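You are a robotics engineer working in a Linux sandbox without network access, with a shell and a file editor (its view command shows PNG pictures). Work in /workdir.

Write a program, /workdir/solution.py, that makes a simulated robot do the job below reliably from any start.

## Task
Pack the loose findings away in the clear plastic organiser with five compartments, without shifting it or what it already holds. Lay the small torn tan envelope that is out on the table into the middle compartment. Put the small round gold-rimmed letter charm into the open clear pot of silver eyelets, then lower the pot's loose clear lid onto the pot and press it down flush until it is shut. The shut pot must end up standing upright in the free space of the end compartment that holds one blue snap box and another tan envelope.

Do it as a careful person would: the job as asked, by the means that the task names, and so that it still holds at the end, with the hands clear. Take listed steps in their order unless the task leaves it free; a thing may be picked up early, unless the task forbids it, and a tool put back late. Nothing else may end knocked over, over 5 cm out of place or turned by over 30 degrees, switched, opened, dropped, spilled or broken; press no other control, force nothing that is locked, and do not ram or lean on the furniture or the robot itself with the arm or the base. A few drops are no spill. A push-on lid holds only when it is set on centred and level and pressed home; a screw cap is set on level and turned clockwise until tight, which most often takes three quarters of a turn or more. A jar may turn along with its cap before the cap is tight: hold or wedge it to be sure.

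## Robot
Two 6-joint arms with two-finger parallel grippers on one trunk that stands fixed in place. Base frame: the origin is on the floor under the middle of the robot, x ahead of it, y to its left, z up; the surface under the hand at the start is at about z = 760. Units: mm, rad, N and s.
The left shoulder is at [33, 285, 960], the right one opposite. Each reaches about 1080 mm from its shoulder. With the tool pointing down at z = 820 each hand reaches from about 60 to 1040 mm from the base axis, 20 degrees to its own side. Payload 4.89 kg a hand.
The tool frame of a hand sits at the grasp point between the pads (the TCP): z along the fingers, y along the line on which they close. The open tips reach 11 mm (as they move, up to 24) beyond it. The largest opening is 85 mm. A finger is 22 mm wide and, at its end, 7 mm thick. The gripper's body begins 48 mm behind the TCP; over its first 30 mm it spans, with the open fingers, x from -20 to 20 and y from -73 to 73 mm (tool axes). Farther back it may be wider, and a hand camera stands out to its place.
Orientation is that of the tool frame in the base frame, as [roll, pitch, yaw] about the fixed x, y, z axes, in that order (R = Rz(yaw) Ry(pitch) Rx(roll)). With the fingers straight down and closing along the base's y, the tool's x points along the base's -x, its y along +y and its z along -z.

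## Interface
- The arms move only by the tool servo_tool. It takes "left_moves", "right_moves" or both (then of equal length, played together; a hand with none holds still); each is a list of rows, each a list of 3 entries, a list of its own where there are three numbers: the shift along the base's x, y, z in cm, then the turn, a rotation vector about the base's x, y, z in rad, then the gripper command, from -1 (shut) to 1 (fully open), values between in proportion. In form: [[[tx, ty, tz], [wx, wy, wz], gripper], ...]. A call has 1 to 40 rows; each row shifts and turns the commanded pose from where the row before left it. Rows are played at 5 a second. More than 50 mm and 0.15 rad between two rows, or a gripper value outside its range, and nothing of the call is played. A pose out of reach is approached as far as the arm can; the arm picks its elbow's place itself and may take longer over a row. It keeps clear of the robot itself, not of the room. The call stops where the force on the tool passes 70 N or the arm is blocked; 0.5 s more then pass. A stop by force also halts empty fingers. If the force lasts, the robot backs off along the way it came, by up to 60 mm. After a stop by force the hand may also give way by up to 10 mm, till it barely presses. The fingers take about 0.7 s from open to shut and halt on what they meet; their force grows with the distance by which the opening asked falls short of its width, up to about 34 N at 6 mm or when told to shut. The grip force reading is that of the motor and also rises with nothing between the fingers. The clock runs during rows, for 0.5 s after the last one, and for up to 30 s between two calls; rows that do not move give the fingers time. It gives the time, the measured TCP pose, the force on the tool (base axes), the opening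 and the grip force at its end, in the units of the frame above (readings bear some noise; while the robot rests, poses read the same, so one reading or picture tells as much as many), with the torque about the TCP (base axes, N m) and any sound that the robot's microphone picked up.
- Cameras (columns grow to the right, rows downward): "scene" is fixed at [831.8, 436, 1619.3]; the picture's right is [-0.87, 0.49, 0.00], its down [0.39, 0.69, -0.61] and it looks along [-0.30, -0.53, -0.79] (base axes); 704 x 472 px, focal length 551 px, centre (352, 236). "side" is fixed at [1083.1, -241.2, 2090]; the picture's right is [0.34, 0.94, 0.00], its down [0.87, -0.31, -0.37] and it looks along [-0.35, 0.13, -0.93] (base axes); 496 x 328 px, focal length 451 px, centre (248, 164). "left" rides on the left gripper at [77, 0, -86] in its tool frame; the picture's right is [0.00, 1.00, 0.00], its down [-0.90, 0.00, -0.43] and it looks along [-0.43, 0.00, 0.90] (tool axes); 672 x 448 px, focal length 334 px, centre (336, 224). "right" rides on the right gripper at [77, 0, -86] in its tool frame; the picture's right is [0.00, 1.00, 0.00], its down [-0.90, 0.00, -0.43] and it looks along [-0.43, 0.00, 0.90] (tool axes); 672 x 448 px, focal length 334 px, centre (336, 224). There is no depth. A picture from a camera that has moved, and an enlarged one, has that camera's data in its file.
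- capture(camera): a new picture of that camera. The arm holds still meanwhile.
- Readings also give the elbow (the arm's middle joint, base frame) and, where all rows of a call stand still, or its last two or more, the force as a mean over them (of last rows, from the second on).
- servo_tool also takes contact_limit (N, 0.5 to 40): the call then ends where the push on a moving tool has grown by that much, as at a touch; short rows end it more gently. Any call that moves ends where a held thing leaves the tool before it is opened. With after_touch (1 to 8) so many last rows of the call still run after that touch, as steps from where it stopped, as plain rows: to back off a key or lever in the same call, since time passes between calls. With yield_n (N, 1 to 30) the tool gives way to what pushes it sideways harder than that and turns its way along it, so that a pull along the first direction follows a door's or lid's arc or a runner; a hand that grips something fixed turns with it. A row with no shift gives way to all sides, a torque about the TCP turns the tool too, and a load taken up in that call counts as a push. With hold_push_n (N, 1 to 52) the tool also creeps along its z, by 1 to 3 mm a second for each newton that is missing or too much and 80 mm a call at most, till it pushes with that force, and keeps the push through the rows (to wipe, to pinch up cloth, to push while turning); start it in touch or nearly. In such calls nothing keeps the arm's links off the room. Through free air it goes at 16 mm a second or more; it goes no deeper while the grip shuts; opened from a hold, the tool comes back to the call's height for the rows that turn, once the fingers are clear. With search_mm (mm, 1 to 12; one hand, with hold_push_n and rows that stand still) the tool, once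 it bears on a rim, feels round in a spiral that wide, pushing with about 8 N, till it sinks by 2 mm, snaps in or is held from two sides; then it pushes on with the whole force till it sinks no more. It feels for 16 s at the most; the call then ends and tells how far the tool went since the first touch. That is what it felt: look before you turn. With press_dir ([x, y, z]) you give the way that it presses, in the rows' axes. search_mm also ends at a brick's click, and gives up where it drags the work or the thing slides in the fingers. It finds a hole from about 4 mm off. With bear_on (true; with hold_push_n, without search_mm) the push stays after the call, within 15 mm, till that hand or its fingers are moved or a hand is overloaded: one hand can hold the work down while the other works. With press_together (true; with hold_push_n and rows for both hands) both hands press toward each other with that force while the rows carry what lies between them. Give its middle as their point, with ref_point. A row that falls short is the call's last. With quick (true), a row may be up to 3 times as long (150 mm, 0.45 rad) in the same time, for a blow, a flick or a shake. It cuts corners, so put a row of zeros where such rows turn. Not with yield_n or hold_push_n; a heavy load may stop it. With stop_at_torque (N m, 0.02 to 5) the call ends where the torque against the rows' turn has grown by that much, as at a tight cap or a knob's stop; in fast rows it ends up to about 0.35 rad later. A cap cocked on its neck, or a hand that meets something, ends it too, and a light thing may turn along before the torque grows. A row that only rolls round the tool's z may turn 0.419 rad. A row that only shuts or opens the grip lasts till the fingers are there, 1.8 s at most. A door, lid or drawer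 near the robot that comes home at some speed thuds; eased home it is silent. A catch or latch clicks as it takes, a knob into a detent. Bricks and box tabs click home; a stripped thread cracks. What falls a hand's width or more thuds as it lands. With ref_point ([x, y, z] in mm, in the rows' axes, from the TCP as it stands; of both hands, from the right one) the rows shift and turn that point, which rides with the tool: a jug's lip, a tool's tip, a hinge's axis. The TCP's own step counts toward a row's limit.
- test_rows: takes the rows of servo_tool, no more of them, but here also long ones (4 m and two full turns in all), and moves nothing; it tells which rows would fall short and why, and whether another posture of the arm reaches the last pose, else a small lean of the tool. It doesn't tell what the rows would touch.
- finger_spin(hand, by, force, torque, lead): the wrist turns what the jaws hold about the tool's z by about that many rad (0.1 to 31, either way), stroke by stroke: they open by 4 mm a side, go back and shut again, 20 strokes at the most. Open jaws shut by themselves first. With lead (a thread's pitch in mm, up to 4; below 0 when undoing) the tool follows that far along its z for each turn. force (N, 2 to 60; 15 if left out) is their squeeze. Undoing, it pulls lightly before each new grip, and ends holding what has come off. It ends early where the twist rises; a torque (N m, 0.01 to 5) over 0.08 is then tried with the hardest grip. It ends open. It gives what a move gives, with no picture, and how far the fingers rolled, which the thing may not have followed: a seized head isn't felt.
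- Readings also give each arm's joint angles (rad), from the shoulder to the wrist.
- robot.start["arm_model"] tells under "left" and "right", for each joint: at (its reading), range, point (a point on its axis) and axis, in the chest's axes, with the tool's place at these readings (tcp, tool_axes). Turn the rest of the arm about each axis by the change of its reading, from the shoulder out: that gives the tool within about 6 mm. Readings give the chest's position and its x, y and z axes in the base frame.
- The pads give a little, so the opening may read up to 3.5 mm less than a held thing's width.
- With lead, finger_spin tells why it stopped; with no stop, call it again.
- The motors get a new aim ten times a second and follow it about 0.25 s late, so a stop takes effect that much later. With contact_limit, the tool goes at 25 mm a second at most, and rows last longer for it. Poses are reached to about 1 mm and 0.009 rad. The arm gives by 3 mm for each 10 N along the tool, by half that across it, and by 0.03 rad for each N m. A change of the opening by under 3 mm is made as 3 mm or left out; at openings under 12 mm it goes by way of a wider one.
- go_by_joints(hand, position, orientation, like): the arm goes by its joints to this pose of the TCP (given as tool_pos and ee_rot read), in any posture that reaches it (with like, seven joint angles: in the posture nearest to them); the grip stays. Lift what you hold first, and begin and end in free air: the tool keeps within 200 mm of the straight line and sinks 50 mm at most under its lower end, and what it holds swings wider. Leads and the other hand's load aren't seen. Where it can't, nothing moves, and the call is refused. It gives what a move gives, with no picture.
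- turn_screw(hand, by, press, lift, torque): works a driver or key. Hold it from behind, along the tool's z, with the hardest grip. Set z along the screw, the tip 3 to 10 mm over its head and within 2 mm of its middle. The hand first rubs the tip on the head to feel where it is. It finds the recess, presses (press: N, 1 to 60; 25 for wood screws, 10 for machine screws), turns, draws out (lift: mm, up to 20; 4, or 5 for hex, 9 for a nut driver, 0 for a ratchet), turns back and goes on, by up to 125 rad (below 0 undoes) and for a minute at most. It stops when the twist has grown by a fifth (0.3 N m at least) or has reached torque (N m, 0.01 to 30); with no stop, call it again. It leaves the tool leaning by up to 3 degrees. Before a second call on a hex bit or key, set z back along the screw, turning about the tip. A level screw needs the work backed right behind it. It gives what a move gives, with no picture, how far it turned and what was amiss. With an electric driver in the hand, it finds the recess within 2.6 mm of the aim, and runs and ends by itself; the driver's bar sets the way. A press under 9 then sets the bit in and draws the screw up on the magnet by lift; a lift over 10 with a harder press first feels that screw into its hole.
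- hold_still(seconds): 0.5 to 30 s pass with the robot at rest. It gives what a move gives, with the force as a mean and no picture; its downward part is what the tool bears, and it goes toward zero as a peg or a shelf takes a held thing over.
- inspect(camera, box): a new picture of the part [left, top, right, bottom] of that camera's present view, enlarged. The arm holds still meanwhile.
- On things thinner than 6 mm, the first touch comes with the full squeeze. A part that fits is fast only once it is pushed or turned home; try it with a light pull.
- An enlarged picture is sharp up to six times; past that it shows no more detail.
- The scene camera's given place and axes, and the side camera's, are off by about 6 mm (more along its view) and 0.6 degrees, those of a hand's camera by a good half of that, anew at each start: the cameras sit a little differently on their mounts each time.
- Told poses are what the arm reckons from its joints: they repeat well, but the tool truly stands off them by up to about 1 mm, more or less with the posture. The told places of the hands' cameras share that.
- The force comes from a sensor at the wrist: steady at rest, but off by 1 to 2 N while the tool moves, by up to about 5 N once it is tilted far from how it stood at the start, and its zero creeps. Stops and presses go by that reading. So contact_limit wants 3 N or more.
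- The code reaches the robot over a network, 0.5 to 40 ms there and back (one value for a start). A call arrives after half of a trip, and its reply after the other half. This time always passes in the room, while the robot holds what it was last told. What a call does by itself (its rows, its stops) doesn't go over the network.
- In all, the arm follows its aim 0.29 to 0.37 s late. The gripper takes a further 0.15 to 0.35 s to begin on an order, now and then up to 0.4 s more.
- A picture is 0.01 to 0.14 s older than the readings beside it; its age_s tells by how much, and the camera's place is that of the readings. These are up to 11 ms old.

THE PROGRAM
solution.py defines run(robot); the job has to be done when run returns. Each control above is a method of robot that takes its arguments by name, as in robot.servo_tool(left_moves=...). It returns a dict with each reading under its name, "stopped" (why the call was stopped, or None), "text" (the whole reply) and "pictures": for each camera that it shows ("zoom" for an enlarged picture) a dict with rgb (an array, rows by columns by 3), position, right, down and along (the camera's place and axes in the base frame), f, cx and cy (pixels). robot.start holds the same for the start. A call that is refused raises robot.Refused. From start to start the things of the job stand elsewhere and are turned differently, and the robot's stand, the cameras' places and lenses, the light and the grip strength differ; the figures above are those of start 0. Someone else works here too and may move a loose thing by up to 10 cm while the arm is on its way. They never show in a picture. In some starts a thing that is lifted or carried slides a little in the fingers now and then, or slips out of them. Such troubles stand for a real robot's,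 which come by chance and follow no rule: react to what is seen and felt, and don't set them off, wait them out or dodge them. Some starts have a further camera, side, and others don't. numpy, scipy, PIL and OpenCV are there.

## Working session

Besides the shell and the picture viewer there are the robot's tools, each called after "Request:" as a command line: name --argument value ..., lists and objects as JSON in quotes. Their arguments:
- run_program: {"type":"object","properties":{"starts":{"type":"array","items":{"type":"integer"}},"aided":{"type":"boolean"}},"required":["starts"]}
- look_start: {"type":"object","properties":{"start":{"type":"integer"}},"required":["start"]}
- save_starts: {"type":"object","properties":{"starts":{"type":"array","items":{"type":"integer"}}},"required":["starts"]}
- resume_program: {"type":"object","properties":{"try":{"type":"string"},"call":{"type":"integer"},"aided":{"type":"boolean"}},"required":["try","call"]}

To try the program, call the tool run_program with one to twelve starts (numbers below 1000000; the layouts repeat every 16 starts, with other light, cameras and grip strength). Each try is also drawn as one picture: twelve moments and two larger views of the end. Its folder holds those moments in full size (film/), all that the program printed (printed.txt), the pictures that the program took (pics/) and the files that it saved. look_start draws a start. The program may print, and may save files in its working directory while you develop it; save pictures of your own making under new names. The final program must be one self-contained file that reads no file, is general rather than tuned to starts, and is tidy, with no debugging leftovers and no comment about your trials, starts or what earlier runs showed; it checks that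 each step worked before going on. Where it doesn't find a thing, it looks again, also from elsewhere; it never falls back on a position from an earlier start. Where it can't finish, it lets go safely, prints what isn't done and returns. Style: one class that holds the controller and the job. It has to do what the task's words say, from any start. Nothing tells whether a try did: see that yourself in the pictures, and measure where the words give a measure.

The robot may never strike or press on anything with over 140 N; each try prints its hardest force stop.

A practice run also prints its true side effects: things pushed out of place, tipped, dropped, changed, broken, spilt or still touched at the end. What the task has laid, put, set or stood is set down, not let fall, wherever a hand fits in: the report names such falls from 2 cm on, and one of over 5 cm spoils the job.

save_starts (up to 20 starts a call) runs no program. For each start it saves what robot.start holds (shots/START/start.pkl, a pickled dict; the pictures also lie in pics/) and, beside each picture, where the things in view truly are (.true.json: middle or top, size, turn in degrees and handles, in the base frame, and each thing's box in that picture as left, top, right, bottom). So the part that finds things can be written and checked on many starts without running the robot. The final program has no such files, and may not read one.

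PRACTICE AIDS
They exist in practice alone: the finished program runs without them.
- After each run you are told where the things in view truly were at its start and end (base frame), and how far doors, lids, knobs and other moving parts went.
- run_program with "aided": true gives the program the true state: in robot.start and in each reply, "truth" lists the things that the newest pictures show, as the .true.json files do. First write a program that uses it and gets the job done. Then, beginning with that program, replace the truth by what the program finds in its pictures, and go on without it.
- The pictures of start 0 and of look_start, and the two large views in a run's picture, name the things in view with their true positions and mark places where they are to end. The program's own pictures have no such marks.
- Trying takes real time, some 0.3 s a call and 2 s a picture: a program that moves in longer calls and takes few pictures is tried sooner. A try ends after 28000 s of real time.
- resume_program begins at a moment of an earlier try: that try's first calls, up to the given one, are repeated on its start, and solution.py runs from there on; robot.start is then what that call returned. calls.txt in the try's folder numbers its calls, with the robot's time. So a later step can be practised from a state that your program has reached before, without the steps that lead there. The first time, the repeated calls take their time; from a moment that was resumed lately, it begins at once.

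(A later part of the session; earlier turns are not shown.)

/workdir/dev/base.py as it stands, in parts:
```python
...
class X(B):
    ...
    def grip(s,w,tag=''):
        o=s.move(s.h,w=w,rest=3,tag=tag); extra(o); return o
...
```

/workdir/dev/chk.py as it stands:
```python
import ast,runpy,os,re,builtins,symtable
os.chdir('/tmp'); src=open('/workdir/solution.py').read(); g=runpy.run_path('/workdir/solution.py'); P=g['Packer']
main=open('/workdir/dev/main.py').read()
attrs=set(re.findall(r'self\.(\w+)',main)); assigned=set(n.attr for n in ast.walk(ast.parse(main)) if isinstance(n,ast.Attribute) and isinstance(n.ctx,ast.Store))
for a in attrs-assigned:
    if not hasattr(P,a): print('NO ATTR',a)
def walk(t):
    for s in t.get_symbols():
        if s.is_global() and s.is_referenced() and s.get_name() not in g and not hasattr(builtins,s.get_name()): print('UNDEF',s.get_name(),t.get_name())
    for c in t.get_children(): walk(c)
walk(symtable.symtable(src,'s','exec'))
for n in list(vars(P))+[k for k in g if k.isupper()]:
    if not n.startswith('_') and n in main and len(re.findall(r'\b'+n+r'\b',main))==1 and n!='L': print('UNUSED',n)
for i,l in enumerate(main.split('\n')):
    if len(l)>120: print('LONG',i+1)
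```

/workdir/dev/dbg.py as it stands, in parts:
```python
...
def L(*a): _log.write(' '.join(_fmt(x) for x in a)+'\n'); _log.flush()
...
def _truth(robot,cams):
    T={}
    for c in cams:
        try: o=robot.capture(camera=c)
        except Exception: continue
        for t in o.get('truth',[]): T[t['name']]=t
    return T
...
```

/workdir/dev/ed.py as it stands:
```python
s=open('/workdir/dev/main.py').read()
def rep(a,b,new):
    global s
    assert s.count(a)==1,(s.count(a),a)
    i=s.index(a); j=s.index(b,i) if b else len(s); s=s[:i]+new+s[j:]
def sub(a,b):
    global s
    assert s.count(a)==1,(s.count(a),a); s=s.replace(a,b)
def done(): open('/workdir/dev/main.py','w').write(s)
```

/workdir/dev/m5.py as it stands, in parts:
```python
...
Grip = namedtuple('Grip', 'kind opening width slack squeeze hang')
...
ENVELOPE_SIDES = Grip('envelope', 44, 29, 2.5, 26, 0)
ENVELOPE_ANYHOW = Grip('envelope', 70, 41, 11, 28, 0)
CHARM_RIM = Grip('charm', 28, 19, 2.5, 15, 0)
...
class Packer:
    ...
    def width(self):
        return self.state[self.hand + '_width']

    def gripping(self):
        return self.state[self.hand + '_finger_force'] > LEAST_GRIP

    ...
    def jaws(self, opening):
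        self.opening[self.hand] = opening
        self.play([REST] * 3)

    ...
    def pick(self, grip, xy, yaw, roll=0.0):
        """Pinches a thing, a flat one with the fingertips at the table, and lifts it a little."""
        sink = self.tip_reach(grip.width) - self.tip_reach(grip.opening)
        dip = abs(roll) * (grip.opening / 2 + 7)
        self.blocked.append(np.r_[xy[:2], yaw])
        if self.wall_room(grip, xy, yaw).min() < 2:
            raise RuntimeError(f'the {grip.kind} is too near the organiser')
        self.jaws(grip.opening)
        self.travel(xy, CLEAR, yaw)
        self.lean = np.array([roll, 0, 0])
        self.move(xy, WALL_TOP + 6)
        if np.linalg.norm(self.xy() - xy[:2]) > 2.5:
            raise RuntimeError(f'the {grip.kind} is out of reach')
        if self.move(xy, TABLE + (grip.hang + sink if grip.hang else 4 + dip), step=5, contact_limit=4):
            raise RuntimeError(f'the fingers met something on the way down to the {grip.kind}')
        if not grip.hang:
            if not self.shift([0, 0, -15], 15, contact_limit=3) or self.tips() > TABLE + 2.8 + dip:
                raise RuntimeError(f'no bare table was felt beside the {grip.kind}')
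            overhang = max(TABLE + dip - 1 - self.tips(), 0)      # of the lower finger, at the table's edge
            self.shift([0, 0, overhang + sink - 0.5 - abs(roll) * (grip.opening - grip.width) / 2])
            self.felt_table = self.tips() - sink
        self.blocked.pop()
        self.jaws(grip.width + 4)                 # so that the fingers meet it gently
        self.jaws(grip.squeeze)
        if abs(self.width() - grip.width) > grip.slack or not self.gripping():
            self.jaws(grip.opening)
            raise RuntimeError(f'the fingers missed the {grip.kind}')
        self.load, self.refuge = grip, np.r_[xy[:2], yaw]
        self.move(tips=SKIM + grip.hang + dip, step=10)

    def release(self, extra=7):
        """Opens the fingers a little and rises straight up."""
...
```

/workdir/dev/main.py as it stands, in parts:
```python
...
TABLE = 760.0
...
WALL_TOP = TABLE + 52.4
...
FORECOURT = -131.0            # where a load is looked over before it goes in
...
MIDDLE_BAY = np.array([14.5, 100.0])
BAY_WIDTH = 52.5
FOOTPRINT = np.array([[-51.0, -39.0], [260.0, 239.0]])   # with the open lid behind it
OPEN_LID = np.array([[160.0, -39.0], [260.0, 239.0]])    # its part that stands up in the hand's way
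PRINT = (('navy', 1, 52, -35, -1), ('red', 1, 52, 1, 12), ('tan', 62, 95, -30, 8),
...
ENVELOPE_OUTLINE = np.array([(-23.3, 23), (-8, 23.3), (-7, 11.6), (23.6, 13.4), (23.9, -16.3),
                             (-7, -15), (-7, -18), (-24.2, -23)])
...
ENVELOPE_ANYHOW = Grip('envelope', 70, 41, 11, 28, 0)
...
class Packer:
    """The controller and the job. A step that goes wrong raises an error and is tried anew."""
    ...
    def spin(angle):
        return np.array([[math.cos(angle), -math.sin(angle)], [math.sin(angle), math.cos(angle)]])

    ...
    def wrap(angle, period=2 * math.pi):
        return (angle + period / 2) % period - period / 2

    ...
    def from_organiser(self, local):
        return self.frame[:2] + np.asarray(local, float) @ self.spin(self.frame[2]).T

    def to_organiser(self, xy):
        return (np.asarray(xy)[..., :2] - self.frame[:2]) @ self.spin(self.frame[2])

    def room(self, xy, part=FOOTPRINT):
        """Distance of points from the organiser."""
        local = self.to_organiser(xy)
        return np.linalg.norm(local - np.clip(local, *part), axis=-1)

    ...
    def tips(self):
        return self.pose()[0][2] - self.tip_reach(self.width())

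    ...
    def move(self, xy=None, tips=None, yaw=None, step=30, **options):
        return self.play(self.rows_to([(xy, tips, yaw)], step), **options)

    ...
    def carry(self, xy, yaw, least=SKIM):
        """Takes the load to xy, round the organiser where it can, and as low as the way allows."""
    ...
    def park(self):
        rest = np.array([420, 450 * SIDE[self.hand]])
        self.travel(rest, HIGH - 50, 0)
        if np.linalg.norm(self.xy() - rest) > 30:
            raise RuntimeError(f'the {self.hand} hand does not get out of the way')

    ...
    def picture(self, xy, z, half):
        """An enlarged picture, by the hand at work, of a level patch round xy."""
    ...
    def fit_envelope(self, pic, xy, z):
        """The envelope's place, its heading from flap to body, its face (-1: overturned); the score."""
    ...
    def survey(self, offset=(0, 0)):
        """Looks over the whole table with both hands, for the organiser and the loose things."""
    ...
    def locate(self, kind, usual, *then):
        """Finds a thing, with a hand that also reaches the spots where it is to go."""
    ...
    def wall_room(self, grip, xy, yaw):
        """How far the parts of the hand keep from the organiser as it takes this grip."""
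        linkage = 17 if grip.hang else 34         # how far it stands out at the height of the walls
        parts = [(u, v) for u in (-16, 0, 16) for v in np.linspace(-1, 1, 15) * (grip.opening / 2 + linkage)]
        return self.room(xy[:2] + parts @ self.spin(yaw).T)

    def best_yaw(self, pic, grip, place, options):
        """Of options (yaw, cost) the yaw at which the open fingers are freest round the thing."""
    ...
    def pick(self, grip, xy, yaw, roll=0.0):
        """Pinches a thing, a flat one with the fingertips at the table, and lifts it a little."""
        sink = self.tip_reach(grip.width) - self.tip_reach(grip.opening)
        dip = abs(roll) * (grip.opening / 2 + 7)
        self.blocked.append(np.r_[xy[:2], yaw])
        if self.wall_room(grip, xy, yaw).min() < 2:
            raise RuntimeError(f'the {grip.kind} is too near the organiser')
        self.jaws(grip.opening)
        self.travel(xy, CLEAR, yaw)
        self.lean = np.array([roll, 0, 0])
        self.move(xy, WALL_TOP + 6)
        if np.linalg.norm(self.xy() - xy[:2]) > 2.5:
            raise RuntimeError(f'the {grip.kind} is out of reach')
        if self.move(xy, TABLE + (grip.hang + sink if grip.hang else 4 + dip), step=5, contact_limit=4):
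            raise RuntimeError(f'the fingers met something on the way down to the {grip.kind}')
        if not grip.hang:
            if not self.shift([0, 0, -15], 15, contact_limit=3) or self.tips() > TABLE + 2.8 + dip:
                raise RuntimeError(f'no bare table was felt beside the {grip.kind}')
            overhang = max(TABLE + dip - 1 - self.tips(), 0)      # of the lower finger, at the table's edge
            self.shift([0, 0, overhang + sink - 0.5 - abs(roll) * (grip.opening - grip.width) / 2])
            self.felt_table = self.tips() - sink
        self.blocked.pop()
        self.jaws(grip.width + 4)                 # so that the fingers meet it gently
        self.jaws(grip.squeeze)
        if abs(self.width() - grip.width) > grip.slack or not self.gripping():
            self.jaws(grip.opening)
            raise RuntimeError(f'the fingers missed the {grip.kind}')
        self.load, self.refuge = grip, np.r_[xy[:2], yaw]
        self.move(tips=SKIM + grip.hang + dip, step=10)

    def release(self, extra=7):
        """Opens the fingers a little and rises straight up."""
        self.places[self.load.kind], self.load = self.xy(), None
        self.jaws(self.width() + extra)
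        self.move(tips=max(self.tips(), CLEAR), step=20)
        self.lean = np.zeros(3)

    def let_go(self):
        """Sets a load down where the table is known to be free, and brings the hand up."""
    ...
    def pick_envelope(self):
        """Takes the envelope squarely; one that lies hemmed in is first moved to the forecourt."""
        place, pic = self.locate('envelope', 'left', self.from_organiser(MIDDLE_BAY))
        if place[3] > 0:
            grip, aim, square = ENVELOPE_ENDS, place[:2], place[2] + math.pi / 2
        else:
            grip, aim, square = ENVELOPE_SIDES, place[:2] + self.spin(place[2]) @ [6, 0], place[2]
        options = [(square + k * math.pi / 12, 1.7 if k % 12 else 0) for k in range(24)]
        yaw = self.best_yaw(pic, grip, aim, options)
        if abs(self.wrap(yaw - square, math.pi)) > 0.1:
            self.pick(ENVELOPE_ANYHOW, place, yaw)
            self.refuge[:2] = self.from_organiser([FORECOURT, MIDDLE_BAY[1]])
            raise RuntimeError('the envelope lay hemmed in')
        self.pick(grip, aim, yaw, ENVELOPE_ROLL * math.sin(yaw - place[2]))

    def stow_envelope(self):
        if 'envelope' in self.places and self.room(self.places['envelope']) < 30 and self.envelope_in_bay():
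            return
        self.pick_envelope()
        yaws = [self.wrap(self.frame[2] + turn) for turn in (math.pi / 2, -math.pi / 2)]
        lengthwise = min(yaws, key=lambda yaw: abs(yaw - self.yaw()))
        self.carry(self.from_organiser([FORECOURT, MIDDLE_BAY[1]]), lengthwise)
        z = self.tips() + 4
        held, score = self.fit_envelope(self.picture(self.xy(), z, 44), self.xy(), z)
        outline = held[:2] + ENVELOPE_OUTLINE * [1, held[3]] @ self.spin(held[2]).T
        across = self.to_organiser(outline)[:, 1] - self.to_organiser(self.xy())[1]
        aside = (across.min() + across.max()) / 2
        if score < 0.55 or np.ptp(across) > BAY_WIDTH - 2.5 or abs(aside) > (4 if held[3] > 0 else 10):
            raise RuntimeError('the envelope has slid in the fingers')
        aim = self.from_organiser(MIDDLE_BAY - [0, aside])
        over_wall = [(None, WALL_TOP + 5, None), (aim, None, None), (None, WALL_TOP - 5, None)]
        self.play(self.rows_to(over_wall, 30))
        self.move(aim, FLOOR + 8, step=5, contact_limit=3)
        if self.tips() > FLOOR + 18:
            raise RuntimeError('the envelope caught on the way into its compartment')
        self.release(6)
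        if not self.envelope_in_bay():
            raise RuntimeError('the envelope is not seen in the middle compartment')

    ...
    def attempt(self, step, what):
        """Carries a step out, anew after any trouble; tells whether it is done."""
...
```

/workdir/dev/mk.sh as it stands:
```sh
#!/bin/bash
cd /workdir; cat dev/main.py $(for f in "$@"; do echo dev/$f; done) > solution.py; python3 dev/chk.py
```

View /tmp/m2.png

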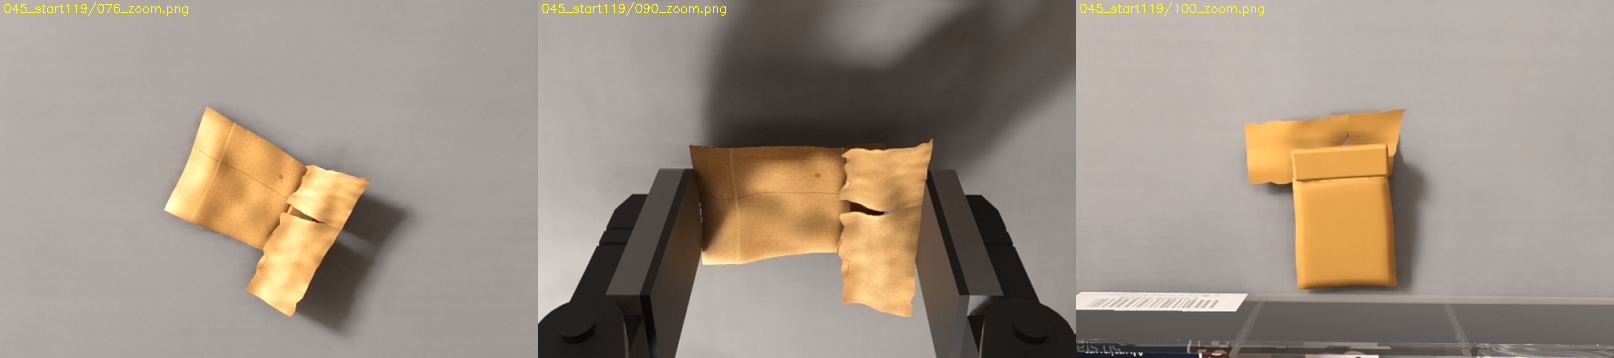

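```bash
cd /workdir && python3 - <<'E'
import sys; sys.path.insert(0,'dev')
from ed import *
sub('''        if self.wall_room(grip, xy, yaw).min() < 2:
            raise RuntimeError(f'the {grip.kind} is too near the organiser')
''','''        beside = [xy[:2] + self.spin(yaw) @ [step, 0] for step in sorted(range(-9, 10), key=abs)]
        xy = next((spot for spot in beside if self.wall_room(grip, spot, yaw).min() > WALL_MARGIN), None)
        if xy is None:
            raise RuntimeError(f'the {grip.kind} is too near the organiser')
''')
sub('''        options = [(square + k * math.pi / 12, 1.7 if k % 12 else 0) for k in range(24)]
        yaw = self.best_yaw(pic, grip, aim, options)
        if abs(self.wrap(yaw - square, math.pi)) > 0.1:
            self.pick(ENVELOPE_ANYHOW, place, yaw)
''','''        anyway = [(self.frame[2] + k * math.pi / 12, 1.7) for k in range(24)]
        yaw = self.best_yaw(pic, grip, aim, [(square, 0), (square + math.pi, 0), *anyway])
        if abs(self.wrap(yaw - square, math.pi)) > 0.01 or self.wall_room(grip, aim, yaw).min() < WALL_MARGIN:
            self.pick(ENVELOPE_ANYHOW, place, self.best_yaw(pic, ENVELOPE_ANYHOW, place, anyway))
''')
sub('''BAY_WIDTH = 52.5
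''','''BAY_WIDTH = 52.5
WALL_MARGIN = 3.0             # that the hand keeps from the walls
''')
sub("(None, WALL_TOP + 5, None)","(None, WALL_TOP + 3.5, None)")
done()
E
awk 'length>110' dev/main.py; sed -n 66,80p runs/045_start119/calls.txt | tr '\n' ';'
cat > dev/x3.py <<'E'

def run(robot):
    # envelope against the wall in several headings
    p=Packer(robot); p.survey(); A=_truth(robot,('scene',))
    rng=np.random.default_rng(int(robot.start['left_tool_pos'][0]))
    for k in range(4):
        for _ in range(5):
            try:
                p.let_go()
                place,pic=p.locate('envelope','left',p.from_organiser(MIDDLE_BAY))
                if p.room(place)<60:
                    L('NEARWALL',p.room(place),place)
                    p.pick_envelope()
                    p.refuge[:2]=p.from_organiser([FORECOURT,MIDDLE_BAY[1]]); continue
                turn=rng.uniform(-1.4,1.4)
                p.pick(ENVELOPE_ANYHOW,place,p.wrap(place[2]+math.pi/2+turn,math.pi))
                yaw=p.frame[2]; p.carry(p.from_organiser([-110,100]),yaw)
                z=p.tips()+4; held,sc=p.fit_envelope(p.picture(p.xy(),z,44),p.xy(),z)
                o=p.to_organiser(held[:2]+ENVELOPE_OUTLINE*[1,held[3]]@p.spin(held[2]).T)[:,0].max()-p.to_organiser(p.xy())[0]
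                p.move(p.from_organiser([-51-max(o+2,19),100]),step=10); p.move(tips=TABLE-1,step=3,contact_limit=3); p.release()
                L('PLACED',turn,o); break
            except (RuntimeError,LookupError) as e: L('ERR',str(e))
    L('STOW',p.attempt(p.stow_envelope,'stow'))
    p.park()
E
dev/mk.sh dbg.py x3.py
```

```text
66 134.4 s servo_tool;67 136.5 s servo_tool;68 137.6 s servo_tool;69 139.2 s servo_tool;70 140.9 s servo_tool;71 142.0 s servo_tool;72 144.9 s servo_tool;73 144.9 s inspect;74 148.5 s servo_tool;75 149.8 s servo_tool;76 151.4 s servo_tool;77 151.4 s inspect;78 157.2 s servo_tool;79 157.2 s inspect;80 158.6 s servo_tool;
```

Request:
run_program --starts '[13,18,11]' --aided true

```text
start 13: the program ran to its end; ended at 427 s after 253 calls; force stops 0; side effects: none; picture: runs/046_start13/film.png
truly, at the start (base frame, mm): torn envelope middle [476.0, -11.0, 765.0], turned 38.0 degrees; organiser third bay top [798.0, 99.0, 762.0], turned -90.0 degrees; letter charm middle [613.0, -314.0, 761.0], turned -83.0 degrees; eyelet pot middle [490.0, -186.0, 773.0], turned 70.0 degrees; organiser fifth bay top [798.0, -9.0, 762.0], turned -90.0 degrees; gem jar lid middle [729.0, 153.0, 782.0], turned -90.0 degrees; purple gem jar middle [742.0, 153.0, 782.0], turned -90.0 degrees; green button middle [749.0, 232.0, 774.0], turned -70.0 degrees; maroon button middle [760.0, 231.0, 774.0], turned -70.0 degrees; cream button middle [761.0, 212.0, 774.0], turned -70.0 degrees; topaz gem jar middle [762.0, 153.0, 782.0], turned -90.0 degrees; brad box middle [750.0, 212.0, 767.0], turned -90.0 degrees; black button middle [771.0, 231.0, 773.0], turned -70.0 degrees; amber gem jar middle [782.0, 153.0, 782.0],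 turned -90.0 degrees; eyelet pot lid middle [603.0, 20.0, 762.0], turned -90.0 degrees; eyelet dish middle [800.0, -430.0, 772.0], turned -90.0 degrees
truly, at the end (base frame, mm): torn envelope middle [781.0, 100.0, 769.0], turned 89.0 degrees; organiser third bay top [798.0, 99.0, 762.0], turned -90.0 degrees; letter charm middle [613.0, -314.0, 761.0], turned -83.0 degrees; eyelet pot middle [490.0, -186.0, 773.0], turned 70.0 degrees; organiser fifth bay top [798.0, -9.0, 762.0], turned -90.0 degrees
truly, parts that move: yellow setter grip slides from 0 (shut) to 40 (open) mm: -0 at the start, -0 to -0 on the way, -0 at the end; teal setter grip slides from 0 (shut) to 40 (open) mm: -0 at the start, -0 to -0 on the way, -0 at the end; red setter grip slides from 0 (shut) to 40 (open) mm: -0 at the start, -0 to -0 on the way, -0 at the end; organiser lid turns from 0 (shut) to 144 (open) degrees: 144.1 at the start, 144.1 to 144.1 on the way, 144.1 at the end
stow: the fingers missed the envelope
stow: the envelope lay hemmed in

start 18: the program ran to its end; ended at 2493 s after 1569 calls; force stops 0; side effects: envelope torn was dropped, not set down; torn envelope was let fall 35 cm into its place; picture: runs/046_start18/film.png
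truly, at the start (base frame, mm): torn envelope middle [482.0, 39.0, 765.0], turned 165.0 degrees; organiser third bay top [748.0, 49.0, 762.0], turned -90.0 degrees; letter charm middle [437.0, -176.0, 761.0], turned 97.0 degrees; eyelet pot middle [415.0, -224.0, 773.0], turned 90.0 degrees; organiser fifth bay top [748.0, -59.0, 762.0], turned -90.0 degrees; gem jar lid middle [679.0, 103.0, 782.0], turned -90.0 degrees; brass button middle [686.0, 175.0, 774.0], turned -70.0 degrees; navy button middle [687.0, 161.0, 774.0], turned -70.0 degrees; green button middle [699.0, 182.0, 774.0], turned -70.0 degrees; purple gem jar middle [692.0, 103.0, 782.0], turned -90.0 degrees; maroon button middle [710.0, 181.0, 774.0], turned -70.0 degrees; cream button middle [711.0, 162.0, 774.0], turned -70.0 degrees; brad box middle [699.0, 162.0, 767.0], turned -90.0 degrees; topaz gem jar middle [712.0, 103.0, 782.0], turned -90.0 degrees; black button middle [721.0, 181.0, 773.0], turned -70.0 degrees; amber gem jar middle [732.0, 103.0, 782.0], turned -90.0 degrees
truly, at the end (base frame, mm): torn envelope middle [720.0, 141.0, 794.0], turned -166.0 degrees; organiser third bay top [748.0, 49.0, 762.0], turned -90.0 degrees; letter charm middle [437.0, -176.0, 761.0], turned 97.0 degrees; eyelet pot middle [415.0, -224.0, 773.0], turned 90.0 degrees; organiser fifth bay top [748.0, -59.0, 762.0], turned -90.0 degrees; press lever middle [801.0, 540.0, 902.0], turned to -48.0 degrees (shut -48.0, open 1.0)
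truly, parts that move: press lever turns from -48 (shut) to 1 (open) degrees: -48 at the start, -48 to -48 on the way, -48 at the end; yellow setter grip slides from 0 (shut) to 40 (open) mm: -0 at the start, -0 to -0 on the way, -0 at the end; organiser lid turns from 0 (shut) to 144 (open) degrees: 144.1 at the start, 144.1 to 144.1 on the way, 144.1 at the end; red setter grip slides from 0 (shut) to 40 (open) mm: -0 at the start, -0 to -0 on the way, -0 at the end; teal setter grip slides from 0 (shut) to 40 (open) mm: -0 at the start, -0 to -0 on the way, -0 at the end
stow: the envelope is nowhere to be seen
stow: the envelope is nowhere to be seen
stow: the envelope is nowhere to be seen

start 11: the program ran to its end; ended at 407 s after 251 calls; force stops 0; side effects: none; picture: runs/046_start11/film.png
truly, at the start (base frame, mm): torn envelope middle [460.0, 310.0, 765.0], turned 64.0 degrees; organiser third bay top [798.0, 149.0, 762.0], turned -90.0 degrees; letter charm middle [687.0, 39.0, 761.0], turned 151.0 degrees; eyelet pot middle [478.0, 116.0, 773.0], turned 30.0 degrees; organiser fifth bay top [798.0, 41.0, 762.0], turned -90.0 degrees; eyelet pot lid middle [603.0, 70.0, 762.0], turned -90.0 degrees; setting mat middle [780.0, -185.0, 761.0], turned -89.0 degrees; pewter flower snap box middle [805.0, 38.0, 773.0], turned -90.0 degrees; gold star snap box middle [757.0, 95.0, 773.0], turned -91.0 degrees; brass button middle [736.0, 275.0, 774.0], turned -70.0 degrees; navy button middle [737.0, 261.0, 774.0], turned -70.0 degrees; gem jar lid middle [729.0, 203.0, 782.0], turned -90.0 degrees; green button middle [749.0, 282.0, 774.0], turned -70.0 degrees; moonstone envelope middle [849.0, 39.0, 777.0], turned -90.0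 degrees; maroon button middle [760.0, 281.0, 774.0], turned -70.0 degrees; purple gem jar middle [742.0, 203.0, 782.0], turned -90.0 degrees
truly, at the end (base frame, mm): torn envelope middle [784.0, 151.0, 769.0], turned 90.0 degrees; organiser third bay top [798.0, 149.0, 762.0], turned -90.0 degrees; letter charm middle [687.0, 39.0, 761.0], turned 151.0 degrees; eyelet pot middle [478.0, 116.0, 773.0], turned 30.0 degrees; organiser fifth bay top [798.0, 41.0, 762.0], turned -90.0 degrees
truly, parts that move: teal setter grip slides from 0 (shut) to 40 (open) mm: -0 at the start, -0 to -0 on the way, -0 at the end; yellow setter grip slides from 0 (shut) to 40 (open) mm: -0 at the start, -0 to -0 on the way, -0 at the end; organiser lid turns from 0 (shut) to 144 (open) degrees: 144.1 at the start, 144.1 to 144.1 on the way, 144.1 at the end; red setter grip slides from 0 (shut) to 40 (open) mm: -0 at the start, -0 to -0 on the way, -0 at the end
stow: the envelope lay hemmed in
```

```bash
cd /workdir && for s in 13 11; do echo == $s; grep -E "NEARWALL|PLACED|ERR|STOW" runs/046_start$s/log.txt | cut -c1-90; done; echo == 18; grep -vE "best_spot|spot_org|carry|survey|calibrate" runs/046_start18/log.txt | cut -c1-150 | head -75 | tail -52
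```

```text
== 13
PLACED -1.27 22.21
NEARWALL 24.92 [692.84 96.05 0.000 1.00]
ERR the envelope lay hemmed in
PLACED -1.12 22.20
NEARWALL 26.49 [691.28 96.91 -0.035 1.00]
ERR the envelope lay hemmed in
PLACED -1.23 26.63
NEARWALL 26.60 [691.16 95.33 -0.070 1.00]
ERR the envelope lay hemmed in
ERR the fingers missed the envelope
ERR the fingers missed the envelope
PLACED -1.26 26.63
STOW True
== 11
PLACED -0.33 38.50
NEARWALL 30.21 [688.76 150.90 -1.61 1.00]
ERR the fingers missed the envelope
PLACED 0.09 23.74
NEARWALL 24.92 [694.05 150.29 -1.61 1.00]
ERR the envelope lay hemmed in
ERR the fingers missed the envelope
PLACED -0.96 37.38
NEARWALL 29.41 [689.55 144.70 -0.17 1.00]
ERR the envelope lay hemmed in
ERR the fingers missed the envelope
PLACED -1.16 26.22
STOW True
== 18
245s fit_envelope [691.40 567.75] 765.00 -> ([695.40 570.25 0.000 -1.00] 0.44)
279s fit_envelope [899.64 -222.22] 765.00 -> ([898.64 -221.22 0.28 1.00] 0.57)
283s fit_envelope [899.90 -222.12] 765.00 -> ([898.40 -221.12 0.21 1.00] 0.57)
291s fit_envelope [690.96 515.18] 765.00 -> ([695.46 512.68 0.000 1.00] 0.44)
324s fit_envelope [899.83 -222.35] 765.00 -> ([898.83 -221.35 0.28 1.00] 0.57)
332s fit_envelope [691.14 515.47] 765.00 -> ([695.14 512.97 0.000 1.00] 0.44)
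335s fit_envelope [691.27 567.24] 765.00 -> ([695.27 570.24 0.000 -1.00] 0.44)
335s locate RAISED LookupError('the envelope is nowhere to be seen')
ERR the envelope is nowhere to be seen
344s fit_envelope [899.64 -222.14] 765.00 -> ([898.64 -221.14 0.21 1.00] 0.57)
352s fit_envelope [691.14 514.85] 765.00 -> ([695.64 512.85 0.000 1.00] 0.44)
355s fit_envelope [691.53 566.72] 765.00 -> ([695.03 569.72 0.000 -1.00] 0.44)
390s fit_envelope [899.77 -221.99] 765.00 -> ([898.77 -220.99 0.28 1.00] 0.57)
395s fit_envelope [899.31 -222.35] 765.00 -> ([898.31 -221.35 0.21 1.00] 0.56)
403s fit_envelope [691.12 514.93] 765.00 -> ([695.62 512.93 0.000 1.00] 0.44)
435s fit_envelope [899.59 -222.26] 765.00 -> ([898.59 -221.26 0.21 1.00] 0.57)
443s fit_envelope [691.17 515.04] 765.00 -> ([695.17 512.54 0.000 1.00] 0.44)
446s fit_envelope [691.21 567.44] 765.00 -> ([695.21 570.44 0.000 -1.00] 0.45)
446s locate RAISED LookupError('the envelope is nowhere to be seen')
ERR the envelope is nowhere to be seen
455s fit_envelope [899.53 -222.58] 765.00 -> ([898.53 -221.58 0.21 1.00] 0.57)
463s fit_envelope [691.02 514.79] 765.00 -> ([695.52 512.29 0.000 1.00] 0.43)
465s fit_envelope [691.53 567.65] 765.00 -> ([695.53 570.65 0.000 -1.00] 0.45)
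500s fit_envelope [899.84 -222.13] 765.00 -> ([898.34 -221.13 0.21 1.00] 0.57)
503s fit_envelope [899.54 -222.19] 765.00 -> ([898.54 -221.19 0.21 1.00] 0.57)
511s fit_envelope [691.14 515.17] 765.00 -> ([695.14 512.67 0.000 1.00] 0.44)
546s fit_envelope [899.69 -222.15] 765.00 -> ([898.69 -221.15 0.28 1.00] 0.56)
554s fit_envelope [690.78 514.97] 765.00 -> ([695.28 512.47 0.000 1.00] 0.44)
556s fit_envelope [691.64 567.16] 765.00 -> ([695.14 570.16 0.000 -1.00] 0.45)
556s locate RAISED LookupError('the envelope is nowhere to be seen')
ERR the envelope is nowhere to be seen
566s fit_envelope [898.63 -222.27] 765.00 -> ([898.63 -220.77 0.28 1.00] 0.56)
574s fit_envelope [691.17 515.33] 765.00 -> ([695.17 512.83 0.000 1.00] 0.44)
577s fit_envelope [691.27 567.85] 765.00 -> ([694.77 570.35 0.000 -1.00] 0.41)
613s fit_envelope [899.69 -222.17] 765.00 -> ([898.69 -221.17 0.28 1.00] 0.56)
616s fit_envelope [899.64 -222.25] 765.00 -> ([898.64 -221.25 0.21 1.00] 0.57)
624s fit_envelope [691.10 515.07] 765.00 -> ([695.60 513.07 0.000 1.00] 0.44)
660s fit_envelope [899.67 -222.10] 765.00 -> ([898.67 -221.10 0.28 1.00] 0.57)
668s fit_envelope [691.11 515.25] 765.00 -> ([695.61 512.75 0.000 1.00] 0.44)
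670s fit_envelope [691.19 567.32] 765.00 -> ([695.19 570.32 0.000 -1.00] 0.44)
670s locate RAISED LookupError('the envelope is nowhere to be seen')
ERR the envelope is nowhere to be seen
680s fit_envelope [899.69 -222.23] 765.00 -> ([898.69 -221.23 0.28 1.00] 0.57)
689s fit_envelope [691.18 515.07] 765.00 -> ([695.68 512.57 0.000 1.00] 0.44)
691s fit_envelope [690.77 567.06] 765.00 -> ([694.77 570.06 0.000 -1.00] 0.43)
727s fit_envelope [900.03 -222.10] 765.00 -> ([898.53 -221.60 0.28 1.00] 0.56)
731s fit_envelope [899.30 -222.21] 765.00 -> ([898.30 -221.21 0.21 1.00] 0.57)
739s fit_envelope [691.00 515.05] 765.00 -> ([695.00 513.05 0.000 1.00] 0.44)
773s fit_envelope [899.51 -222.01] 765.00 -> ([898.51 -221.01 0.21 1.00] 0.57)
781s fit_envelope [691.09 515.03] 765.00 -> ([695.59 512.53 0.000 1.00] 0.44)
784s fit_envelope [691.29 566.88] 765.00 -> ([695.29 570.38 0.000 -1.00] 0.43)
784s locate RAISED LookupError('the envelope is nowhere to be seen')
```

```bash
cd /workdir && grep -vE "best_spot|spot_org|survey|calibrate" runs/046_start18/log.txt | cut -c1-150 | head -26; echo; grep -B6 "ERR the fingers missed" runs/046_start1[13]/log.txt | grep -E "jaws 28|jaws 44|RAISED" | cut -c1-140
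```

```text
35s jaws 85 -> None [735.10 170.00] 1140.53 w 85.10 0.10 F -0.40 
70s fit_envelope [485.56 36.41] 765.00 -> ([484.56 38.41 1.29 1.00] 0.92)
74s fit_envelope [484.57 35.73] 765.00 -> ([483.57 38.23 1.29 1.00] 0.93)
74s locate envelope left [731.40 46.90] -> ([483.57 38.23 1.29 1.00] .)
77s jaws 70 -> None [533.80 38.30] 839.76 w 70.40 0.00 F -1.00 
86s shift 15 -> True [483.60 38.00] 760.06 w 70.40 0.00 F -0.40 
86s shift -> False [483.50 38.20] 766.06 w 70.40 0.00 F -0.30 
88s jaws 45 -> None [483.50 38.10] 760.49 w 45.10 0.10 F -0.20 
91s TEXT [482.40 38.70] 760.12 stopped in row 3 (left hand): the held thing left the tool; the commanded pose is now the measured one
91s jaws RAISED RuntimeError('stopped in row 3 (left hand): the held thing left the tool; the commanded pose is now the measured one')
91s pick RAISED RuntimeError('stopped in row 3 (left hand): the held thing left the tool; the commanded pose is now the measured one')
ERR stopped in row 3 (left hand): the held thing left the tool; the commanded pose is now the measured one
134s TEXT [419.60 449.60] 1089.69 heard: thud
135s jaws 85 -> None [419.60 -449.00] 1090.13 w 85.10 0.00 F 0.20 
170s fit_envelope [899.58 -222.07] 765.00 -> ([898.58 -221.07 0.21 1.00] 0.57)
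173s fit_envelope [899.58 -222.06] 765.00 -> ([898.58 -221.06 0.28 1.00] 0.57)
215s fit_envelope [899.46 -222.32] 765.00 -> ([898.46 -221.32 0.21 1.00] 0.57)
222s fit_envelope [690.88 515.04] 765.00 -> ([695.38 513.04 0.000 1.00] 0.44)
225s fit_envelope [691.50 567.50] 765.00 -> ([695.50 570.00 0.000 -1.00] 0.44)
225s locate RAISED LookupError('the envelope is nowhere to be seen')
ERR the envelope is nowhere to be seen
235s fit_envelope [899.40 -222.01] 765.00 -> ([898.40 -221.01 0.28 1.00] 0.57)
243s fit_envelope [691.03 514.87] 765.00 -> ([695.53 512.87 0.000 1.00] 0.44)
245s fit_envelope [691.40 567.75] 765.00 -> ([695.40 570.25 0.000 -1.00] 0.44)
279s fit_envelope [899.64 -222.22] 765.00 -> ([898.64 -221.22 0.28 1.00] 0.57)
283s fit_envelope [899.90 -222.12] 765.00 -> ([898.40 -221.12 0.21 1.00] 0.57)

runs/046_start11/log.txt-145s jaws 28 -> None [640.90 150.30] 763.66 w 29.60 3.90 F 11.10 
runs/046_start11/log.txt-147s pick RAISED RuntimeError('the fingers missed the envelope')
runs/046_start11/log.txt-219s jaws 28 -> None [640.20 149.80] 759.70 w 28.90 1.10 F 3.90 
runs/046_start11/log.txt-220s pick RAISED RuntimeError('the fingers missed the envelope')
runs/046_start11/log.txt-296s jaws 28 -> None [639.70 144.70] 759.72 w 27.90 0.50 F 4.60 
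runs/046_start11/log.txt-298s pick RAISED RuntimeError('the fingers missed the envelope')
runs/046_start13/log.txt-267s jaws 28 -> None [639.90 97.50] 761.79 w 28.70 2.80 F 5.50 
runs/046_start13/log.txt-269s pick RAISED RuntimeError('the fingers missed the envelope')
runs/046_start13/log.txt-289s jaws 28 -> None [640.00 82.40] 760.49 w 28.70 2.60 F 2.80 
runs/046_start13/log.txt-291s pick RAISED RuntimeError('the fingers missed the envelope')
```

```bash
cd /workdir && python3 - <<'E'
import sys; sys.path.insert(0,'dev')
from ed import *
sub('''        self.jaws(grip.width + 4)                 # so that the fingers meet it gently
        self.jaws(grip.squeeze)
        if abs(self.width() - grip.width) > grip.slack or not self.gripping():
            self.jaws(grip.opening)
            raise RuntimeError(f'the fingers missed the {grip.kind}')
''','''        try:
            self.jaws(grip.width + 4)             # so that the fingers meet it gently
            self.jaws(grip.squeeze)
            if abs(self.width() - grip.width) > grip.slack or not self.gripping():
                raise RuntimeError(f'the fingers missed the {grip.kind}')
        except RuntimeError:
            self.jaws(grip.opening)               # nothing is to ride up between them
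            raise
''')
sub("Grip('envelope', 70, 41, 11, 28, 0)","Grip('envelope', 70, 39, 12, 26, 0)")
done()
E
sed -i "s/for k in range(4):/for k in range(3):/; s/except (RuntimeError,LookupError) as e: L('ERR',str(e))/except RuntimeError as e: L('ERR',str(e))/" dev/x3.py; dev/mk.sh dbg.py x3.py
```

```text
(no output)
```

Request:
run_program --starts '[18,0,12]' --aided true

```text
start 18: the program ran to its end; ended at 387 s after 244 calls; force stops 0; side effects: none; picture: runs/047_start18/film.png
truly, at the start (base frame, mm): torn envelope middle [482.0, 39.0, 765.0], turned 165.0 degrees; organiser third bay top [748.0, 49.0, 762.0], turned -90.0 degrees; letter charm middle [437.0, -176.0, 761.0], turned 97.0 degrees; eyelet pot middle [415.0, -224.0, 773.0], turned 90.0 degrees; organiser fifth bay top [748.0, -59.0, 762.0], turned -90.0 degrees; gem jar lid middle [679.0, 103.0, 782.0], turned -90.0 degrees; brass button middle [686.0, 175.0, 774.0], turned -70.0 degrees; navy button middle [687.0, 161.0, 774.0], turned -70.0 degrees; green button middle [699.0, 182.0, 774.0], turned -70.0 degrees; purple gem jar middle [692.0, 103.0, 782.0], turned -90.0 degrees; maroon button middle [710.0, 181.0, 774.0], turned -70.0 degrees; cream button middle [711.0, 162.0, 774.0], turned -70.0 degrees; brad box middle [699.0, 162.0, 767.0], turned -90.0 degrees; topaz gem jar middle [712.0, 103.0, 782.0], turned -90.0 degrees; black button middle [721.0, 181.0, 773.0], turned -70.0 degrees; amber gem jar middle [732.0, 103.0, 782.0], turned -90.0 degrees
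truly, at the end (base frame, mm): torn envelope middle [735.0, 48.0, 769.0], turned -89.0 degrees; organiser third bay top [748.0, 49.0, 762.0], turned -90.0 degrees; letter charm middle [437.0, -176.0, 761.0], turned 97.0 degrees; eyelet pot middle [415.0, -224.0, 773.0], turned 90.0 degrees; organiser fifth bay top [748.0, -59.0, 762.0], turned -90.0 degrees; press lever middle [801.0, 540.0, 902.0], turned to -48.0 degrees (shut -48.0, open 1.0)
truly, parts that move: press lever turns from -48 (shut) to 1 (open) degrees: -48 at the start, -48 to -48 on the way, -48 at the end; yellow setter grip slides from 0 (shut) to 40 (open) mm: -0 at the start, -0 to -0 on the way, -0 at the end; organiser lid turns from 0 (shut) to 144 (open) degrees: 144.1 at the start, 144.1 to 144.1 on the way, 144.1 at the end; red setter grip slides from 0 (shut) to 40 (open) mm: -0 at the start, -0 to -0 on the way, -0 at the end; teal setter grip slides from 0 (shut) to 40 (open) mm: -0 at the start, -0 to -0 on the way, -0 at the end
stow: the envelope lay hemmed in
stow: the envelope lay hemmed in

start 0: the program ran to its end; ended at 300 s after 183 calls; force stops 0; side effects: none; picture: runs/047_start0/film.png
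truly, at the start (base frame, mm): torn envelope middle [640.0, 207.0, 765.0], turned -179.0 degrees; organiser third bay top [848.0, 49.0, 762.0], turned -90.0 degrees; letter charm middle [665.0, -416.0, 761.0], turned 137.0 degrees; eyelet pot middle [651.0, -109.0, 773.0], turned 40.0 degrees; organiser fifth bay top [848.0, -59.0, 762.0], turned -90.0 degrees; setting mat middle [830.0, -285.0, 761.0], turned -89.0 degrees; gem jar lid middle [779.0, 103.0, 782.0], turned -90.0 degrees; brass button middle [786.0, 175.0, 774.0], turned -70.0 degrees; navy button middle [787.0, 161.0, 774.0], turned -70.0 degrees; eyelet pot lid middle [653.0, -30.0, 762.0], turned -90.0 degrees; purple gem jar middle [792.0, 103.0, 782.0], turned -90.0 degrees
truly, at the end (base frame, mm): torn envelope middle [834.0, 51.0, 769.0], turned 90.0 degrees; organiser third bay top [848.0, 49.0, 762.0], turned -90.0 degrees; letter charm middle [665.0, -416.0, 761.0], turned 137.0 degrees; eyelet pot middle [651.0, -109.0, 773.0], turned 40.0 degrees; organiser fifth bay top [848.0, -59.0, 762.0], turned -90.0 degrees
truly, parts that move: yellow setter grip slides from 0 (shut) to 40 (open) mm: -0 at the start, -0 to -0 on the way, -0 at the end; teal setter grip slides from 0 (shut) to 40 (open) mm: -0 at the start, -0 to -0 on the way, -0 at the end
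stow: the envelope lay hemmed in

start 12: the program ran to its end; ended at 335 s after 207 calls; force stops 0; side effects: none; picture: runs/047_start12/film.png
truly, at the start (base frame, mm): torn envelope middle [570.0, 227.0, 765.0], turned -16.0 degrees; organiser third bay top [798.0, 99.0, 762.0], turned -90.0 degrees; letter charm middle [545.0, 11.0, 761.0], turned 77.0 degrees; eyelet pot middle [506.0, 113.0, 773.0], turned -39.0 degrees; organiser fifth bay top [798.0, -9.0, 762.0], turned -90.0 degrees; setting mat middle [780.0, -235.0, 761.0], turned -89.0 degrees; press lever middle [851.0, 590.0, 902.0], turned to -48.0 degrees (shut -48.0, open 1.0); eyelet pot lid middle [603.0, 20.0, 762.0], turned -90.0 degrees; pewter flower snap box middle [805.0, -12.0, 773.0], turned -90.0 degrees; gold star snap box middle [757.0, 45.0, 773.0], turned -91.0 degrees; moonstone envelope middle [849.0, -11.0, 777.0], turned -90.0 degrees; bronze flower snap box middle [833.0, 45.0, 773.0], turned -90.0 degrees; black star snap box middle [863.0, 45.0, 790.0], turned -90.0 degrees; brass button middle [736.0, 225.0, 774.0], turned -70.0 degrees; maroon button middle [760.0, 231.0, 774.0], turned -70.0 degrees; tan leather blank middle [935.0, -175.0, 761.0], turned -77.0 degrees
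truly, at the end (base frame, mm): torn envelope middle [781.0, 99.0, 769.0], turned 90.0 degrees; organiser third bay top [798.0, 99.0, 762.0], turned -90.0 degrees; letter charm middle [545.0, 11.0, 761.0], turned 77.0 degrees; eyelet pot middle [506.0, 113.0, 773.0], turned -39.0 degrees; organiser fifth bay top [798.0, -9.0, 762.0], turned -90.0 degrees
truly, parts that move: press lever turns from -48 (shut) to 1 (open) degrees: -48 at the start, -48 to -48 on the way, -48 at the end; yellow setter grip slides from 0 (shut) to 40 (open) mm: -0 at the start, -0 to -0 on the way, -0 at the end; teal setter grip slides from 0 (shut) to 40 (open) mm: -0 at the start, -0 to -0 on the way, -0 at the end; red setter grip slides from 0 (shut) to 40 (open) mm: -0 at the start, -0 to -0 on the way, -0 at the end; organiser lid turns from 0 (shut) to 144 (open) degrees: 144.1 at the start, 144.1 to 144.1 on the way, 144.1 at the end
stow: the envelope lay hemmed in
```

```bash
cd /workdir && for s in 18 0 12; do echo == $s; grep -E "NEARWALL|PLACED|ERR|STOW|jaws 26" runs/047_start$s/log.txt | cut -c1-90; done
```

```text
== 18
87s jaws 26 -> None [483.70 38.10] 760.07 w 25.60 0.00 F 4.00 
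ERR the fingers missed the envelope
115s jaws 26 -> None [462.20 -31.40] 759.89 w 28.80 9.00 F 4.30 
PLACED 1.21 20.68
NEARWALL 29.40 [640.34 50.66 -0.070 1.00]
146s jaws 26 -> None [640.60 51.00] 759.92 w 39.70 25.50 F 0.90 
ERR the envelope lay hemmed in
171s jaws 26 -> None [589.10 45.70] 761.04 w 44.80 22.50 F 2.30 
PLACED -0.01 24.19
NEARWALL 25.47 [644.26 48.35 -1.61 1.00]
ERR stopped in row 2 (left hand): the held thing left the tool; the commanded pose is now 
250s jaws 26 -> None [606.90 41.30] 763.89 w 27.50 7.10 F 12.30 
ERR the envelope slipped out of the fingers
271s jaws 26 -> None [598.00 30.10] 759.92 w 26.40 1.20 F 3.10 
ERR the fingers missed the envelope
291s jaws 26 -> None [606.80 29.00] 759.92 w 26.40 0.10 F 3.00 
ERR the fingers missed the envelope
311s jaws 26 -> None [607.00 33.80] 759.92 w 29.10 10.00 F 3.10 
335s jaws 26 -> None [599.00 45.80] 760.26 w 40.00 24.20 F 2.40 
STOW True
== 0
ERR stopped in row 3 (left hand): the held thing left the tool; the commanded pose is now 
105s jaws 26 -> None [631.40 202.40] 760.42 w 39.70 34.20 F 2.30 
PLACED -1.27 27.95
NEARWALL 29.18 [739.33 43.76 -0.070 1.00]
137s jaws 26 -> None [739.50 43.70] 760.16 w 40.00 34.10 F 2.40 
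ERR the envelope lay hemmed in
162s jaws 26 -> None [689.80 44.60] 760.27 w 41.60 34.40 F 1.30 
PLACED -1.11 36.71
NEARWALL 29.11 [739.40 43.84 -0.14 1.00]
192s jaws 26 -> None [739.50 43.70] 760.22 w 39.70 33.50 F 2.20 
ERR the envelope lay hemmed in
216s jaws 26 -> None [690.60 44.40] 760.00 w 28.90 9.10 F 3.40 
PLACED 1.12 20.47
254s jaws 26 -> None [740.30 48.80] 760.06 w 40.00 33.80 F 2.30 
STOW True
== 12
89s jaws 26 -> None [570.30 228.00] 763.58 w 27.30 4.20 F 11.20 
ERR the envelope slipped out of the fingers
110s jaws 26 -> None [553.00 218.70] 759.90 w 26.10 0.10 F 5.80 
ERR the fingers missed the envelope
132s jaws 26 -> None [542.50 226.80] 759.80 w 26.10 0.50 F 5.30 
ERR the fingers missed the envelope
154s jaws 26 -> None [533.20 205.10] 760.10 w 26.10 0.20 F 3.00 
ERR the fingers missed the envelope
173s jaws 26 -> None [525.90 210.10] 763.66 w 28.40 9.00 F 13.10 
ERR the envelope slipped out of the fingers
192s jaws 26 -> None [520.50 192.20] 760.56 w 42.90 26.50 F 2.70 
PLACED -0.28 30.59
NEARWALL 27.54 [690.61 100.55 -1.57 1.00]
249s jaws 26 -> None [638.10 100.10] 759.99 w 28.70 6.40 F 3.50 
PLACED -1.18 19.99
288s jaws 26 -> None [690.80 100.00] 760.20 w 40.30 26.60 F 0.80 
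STOW True
```

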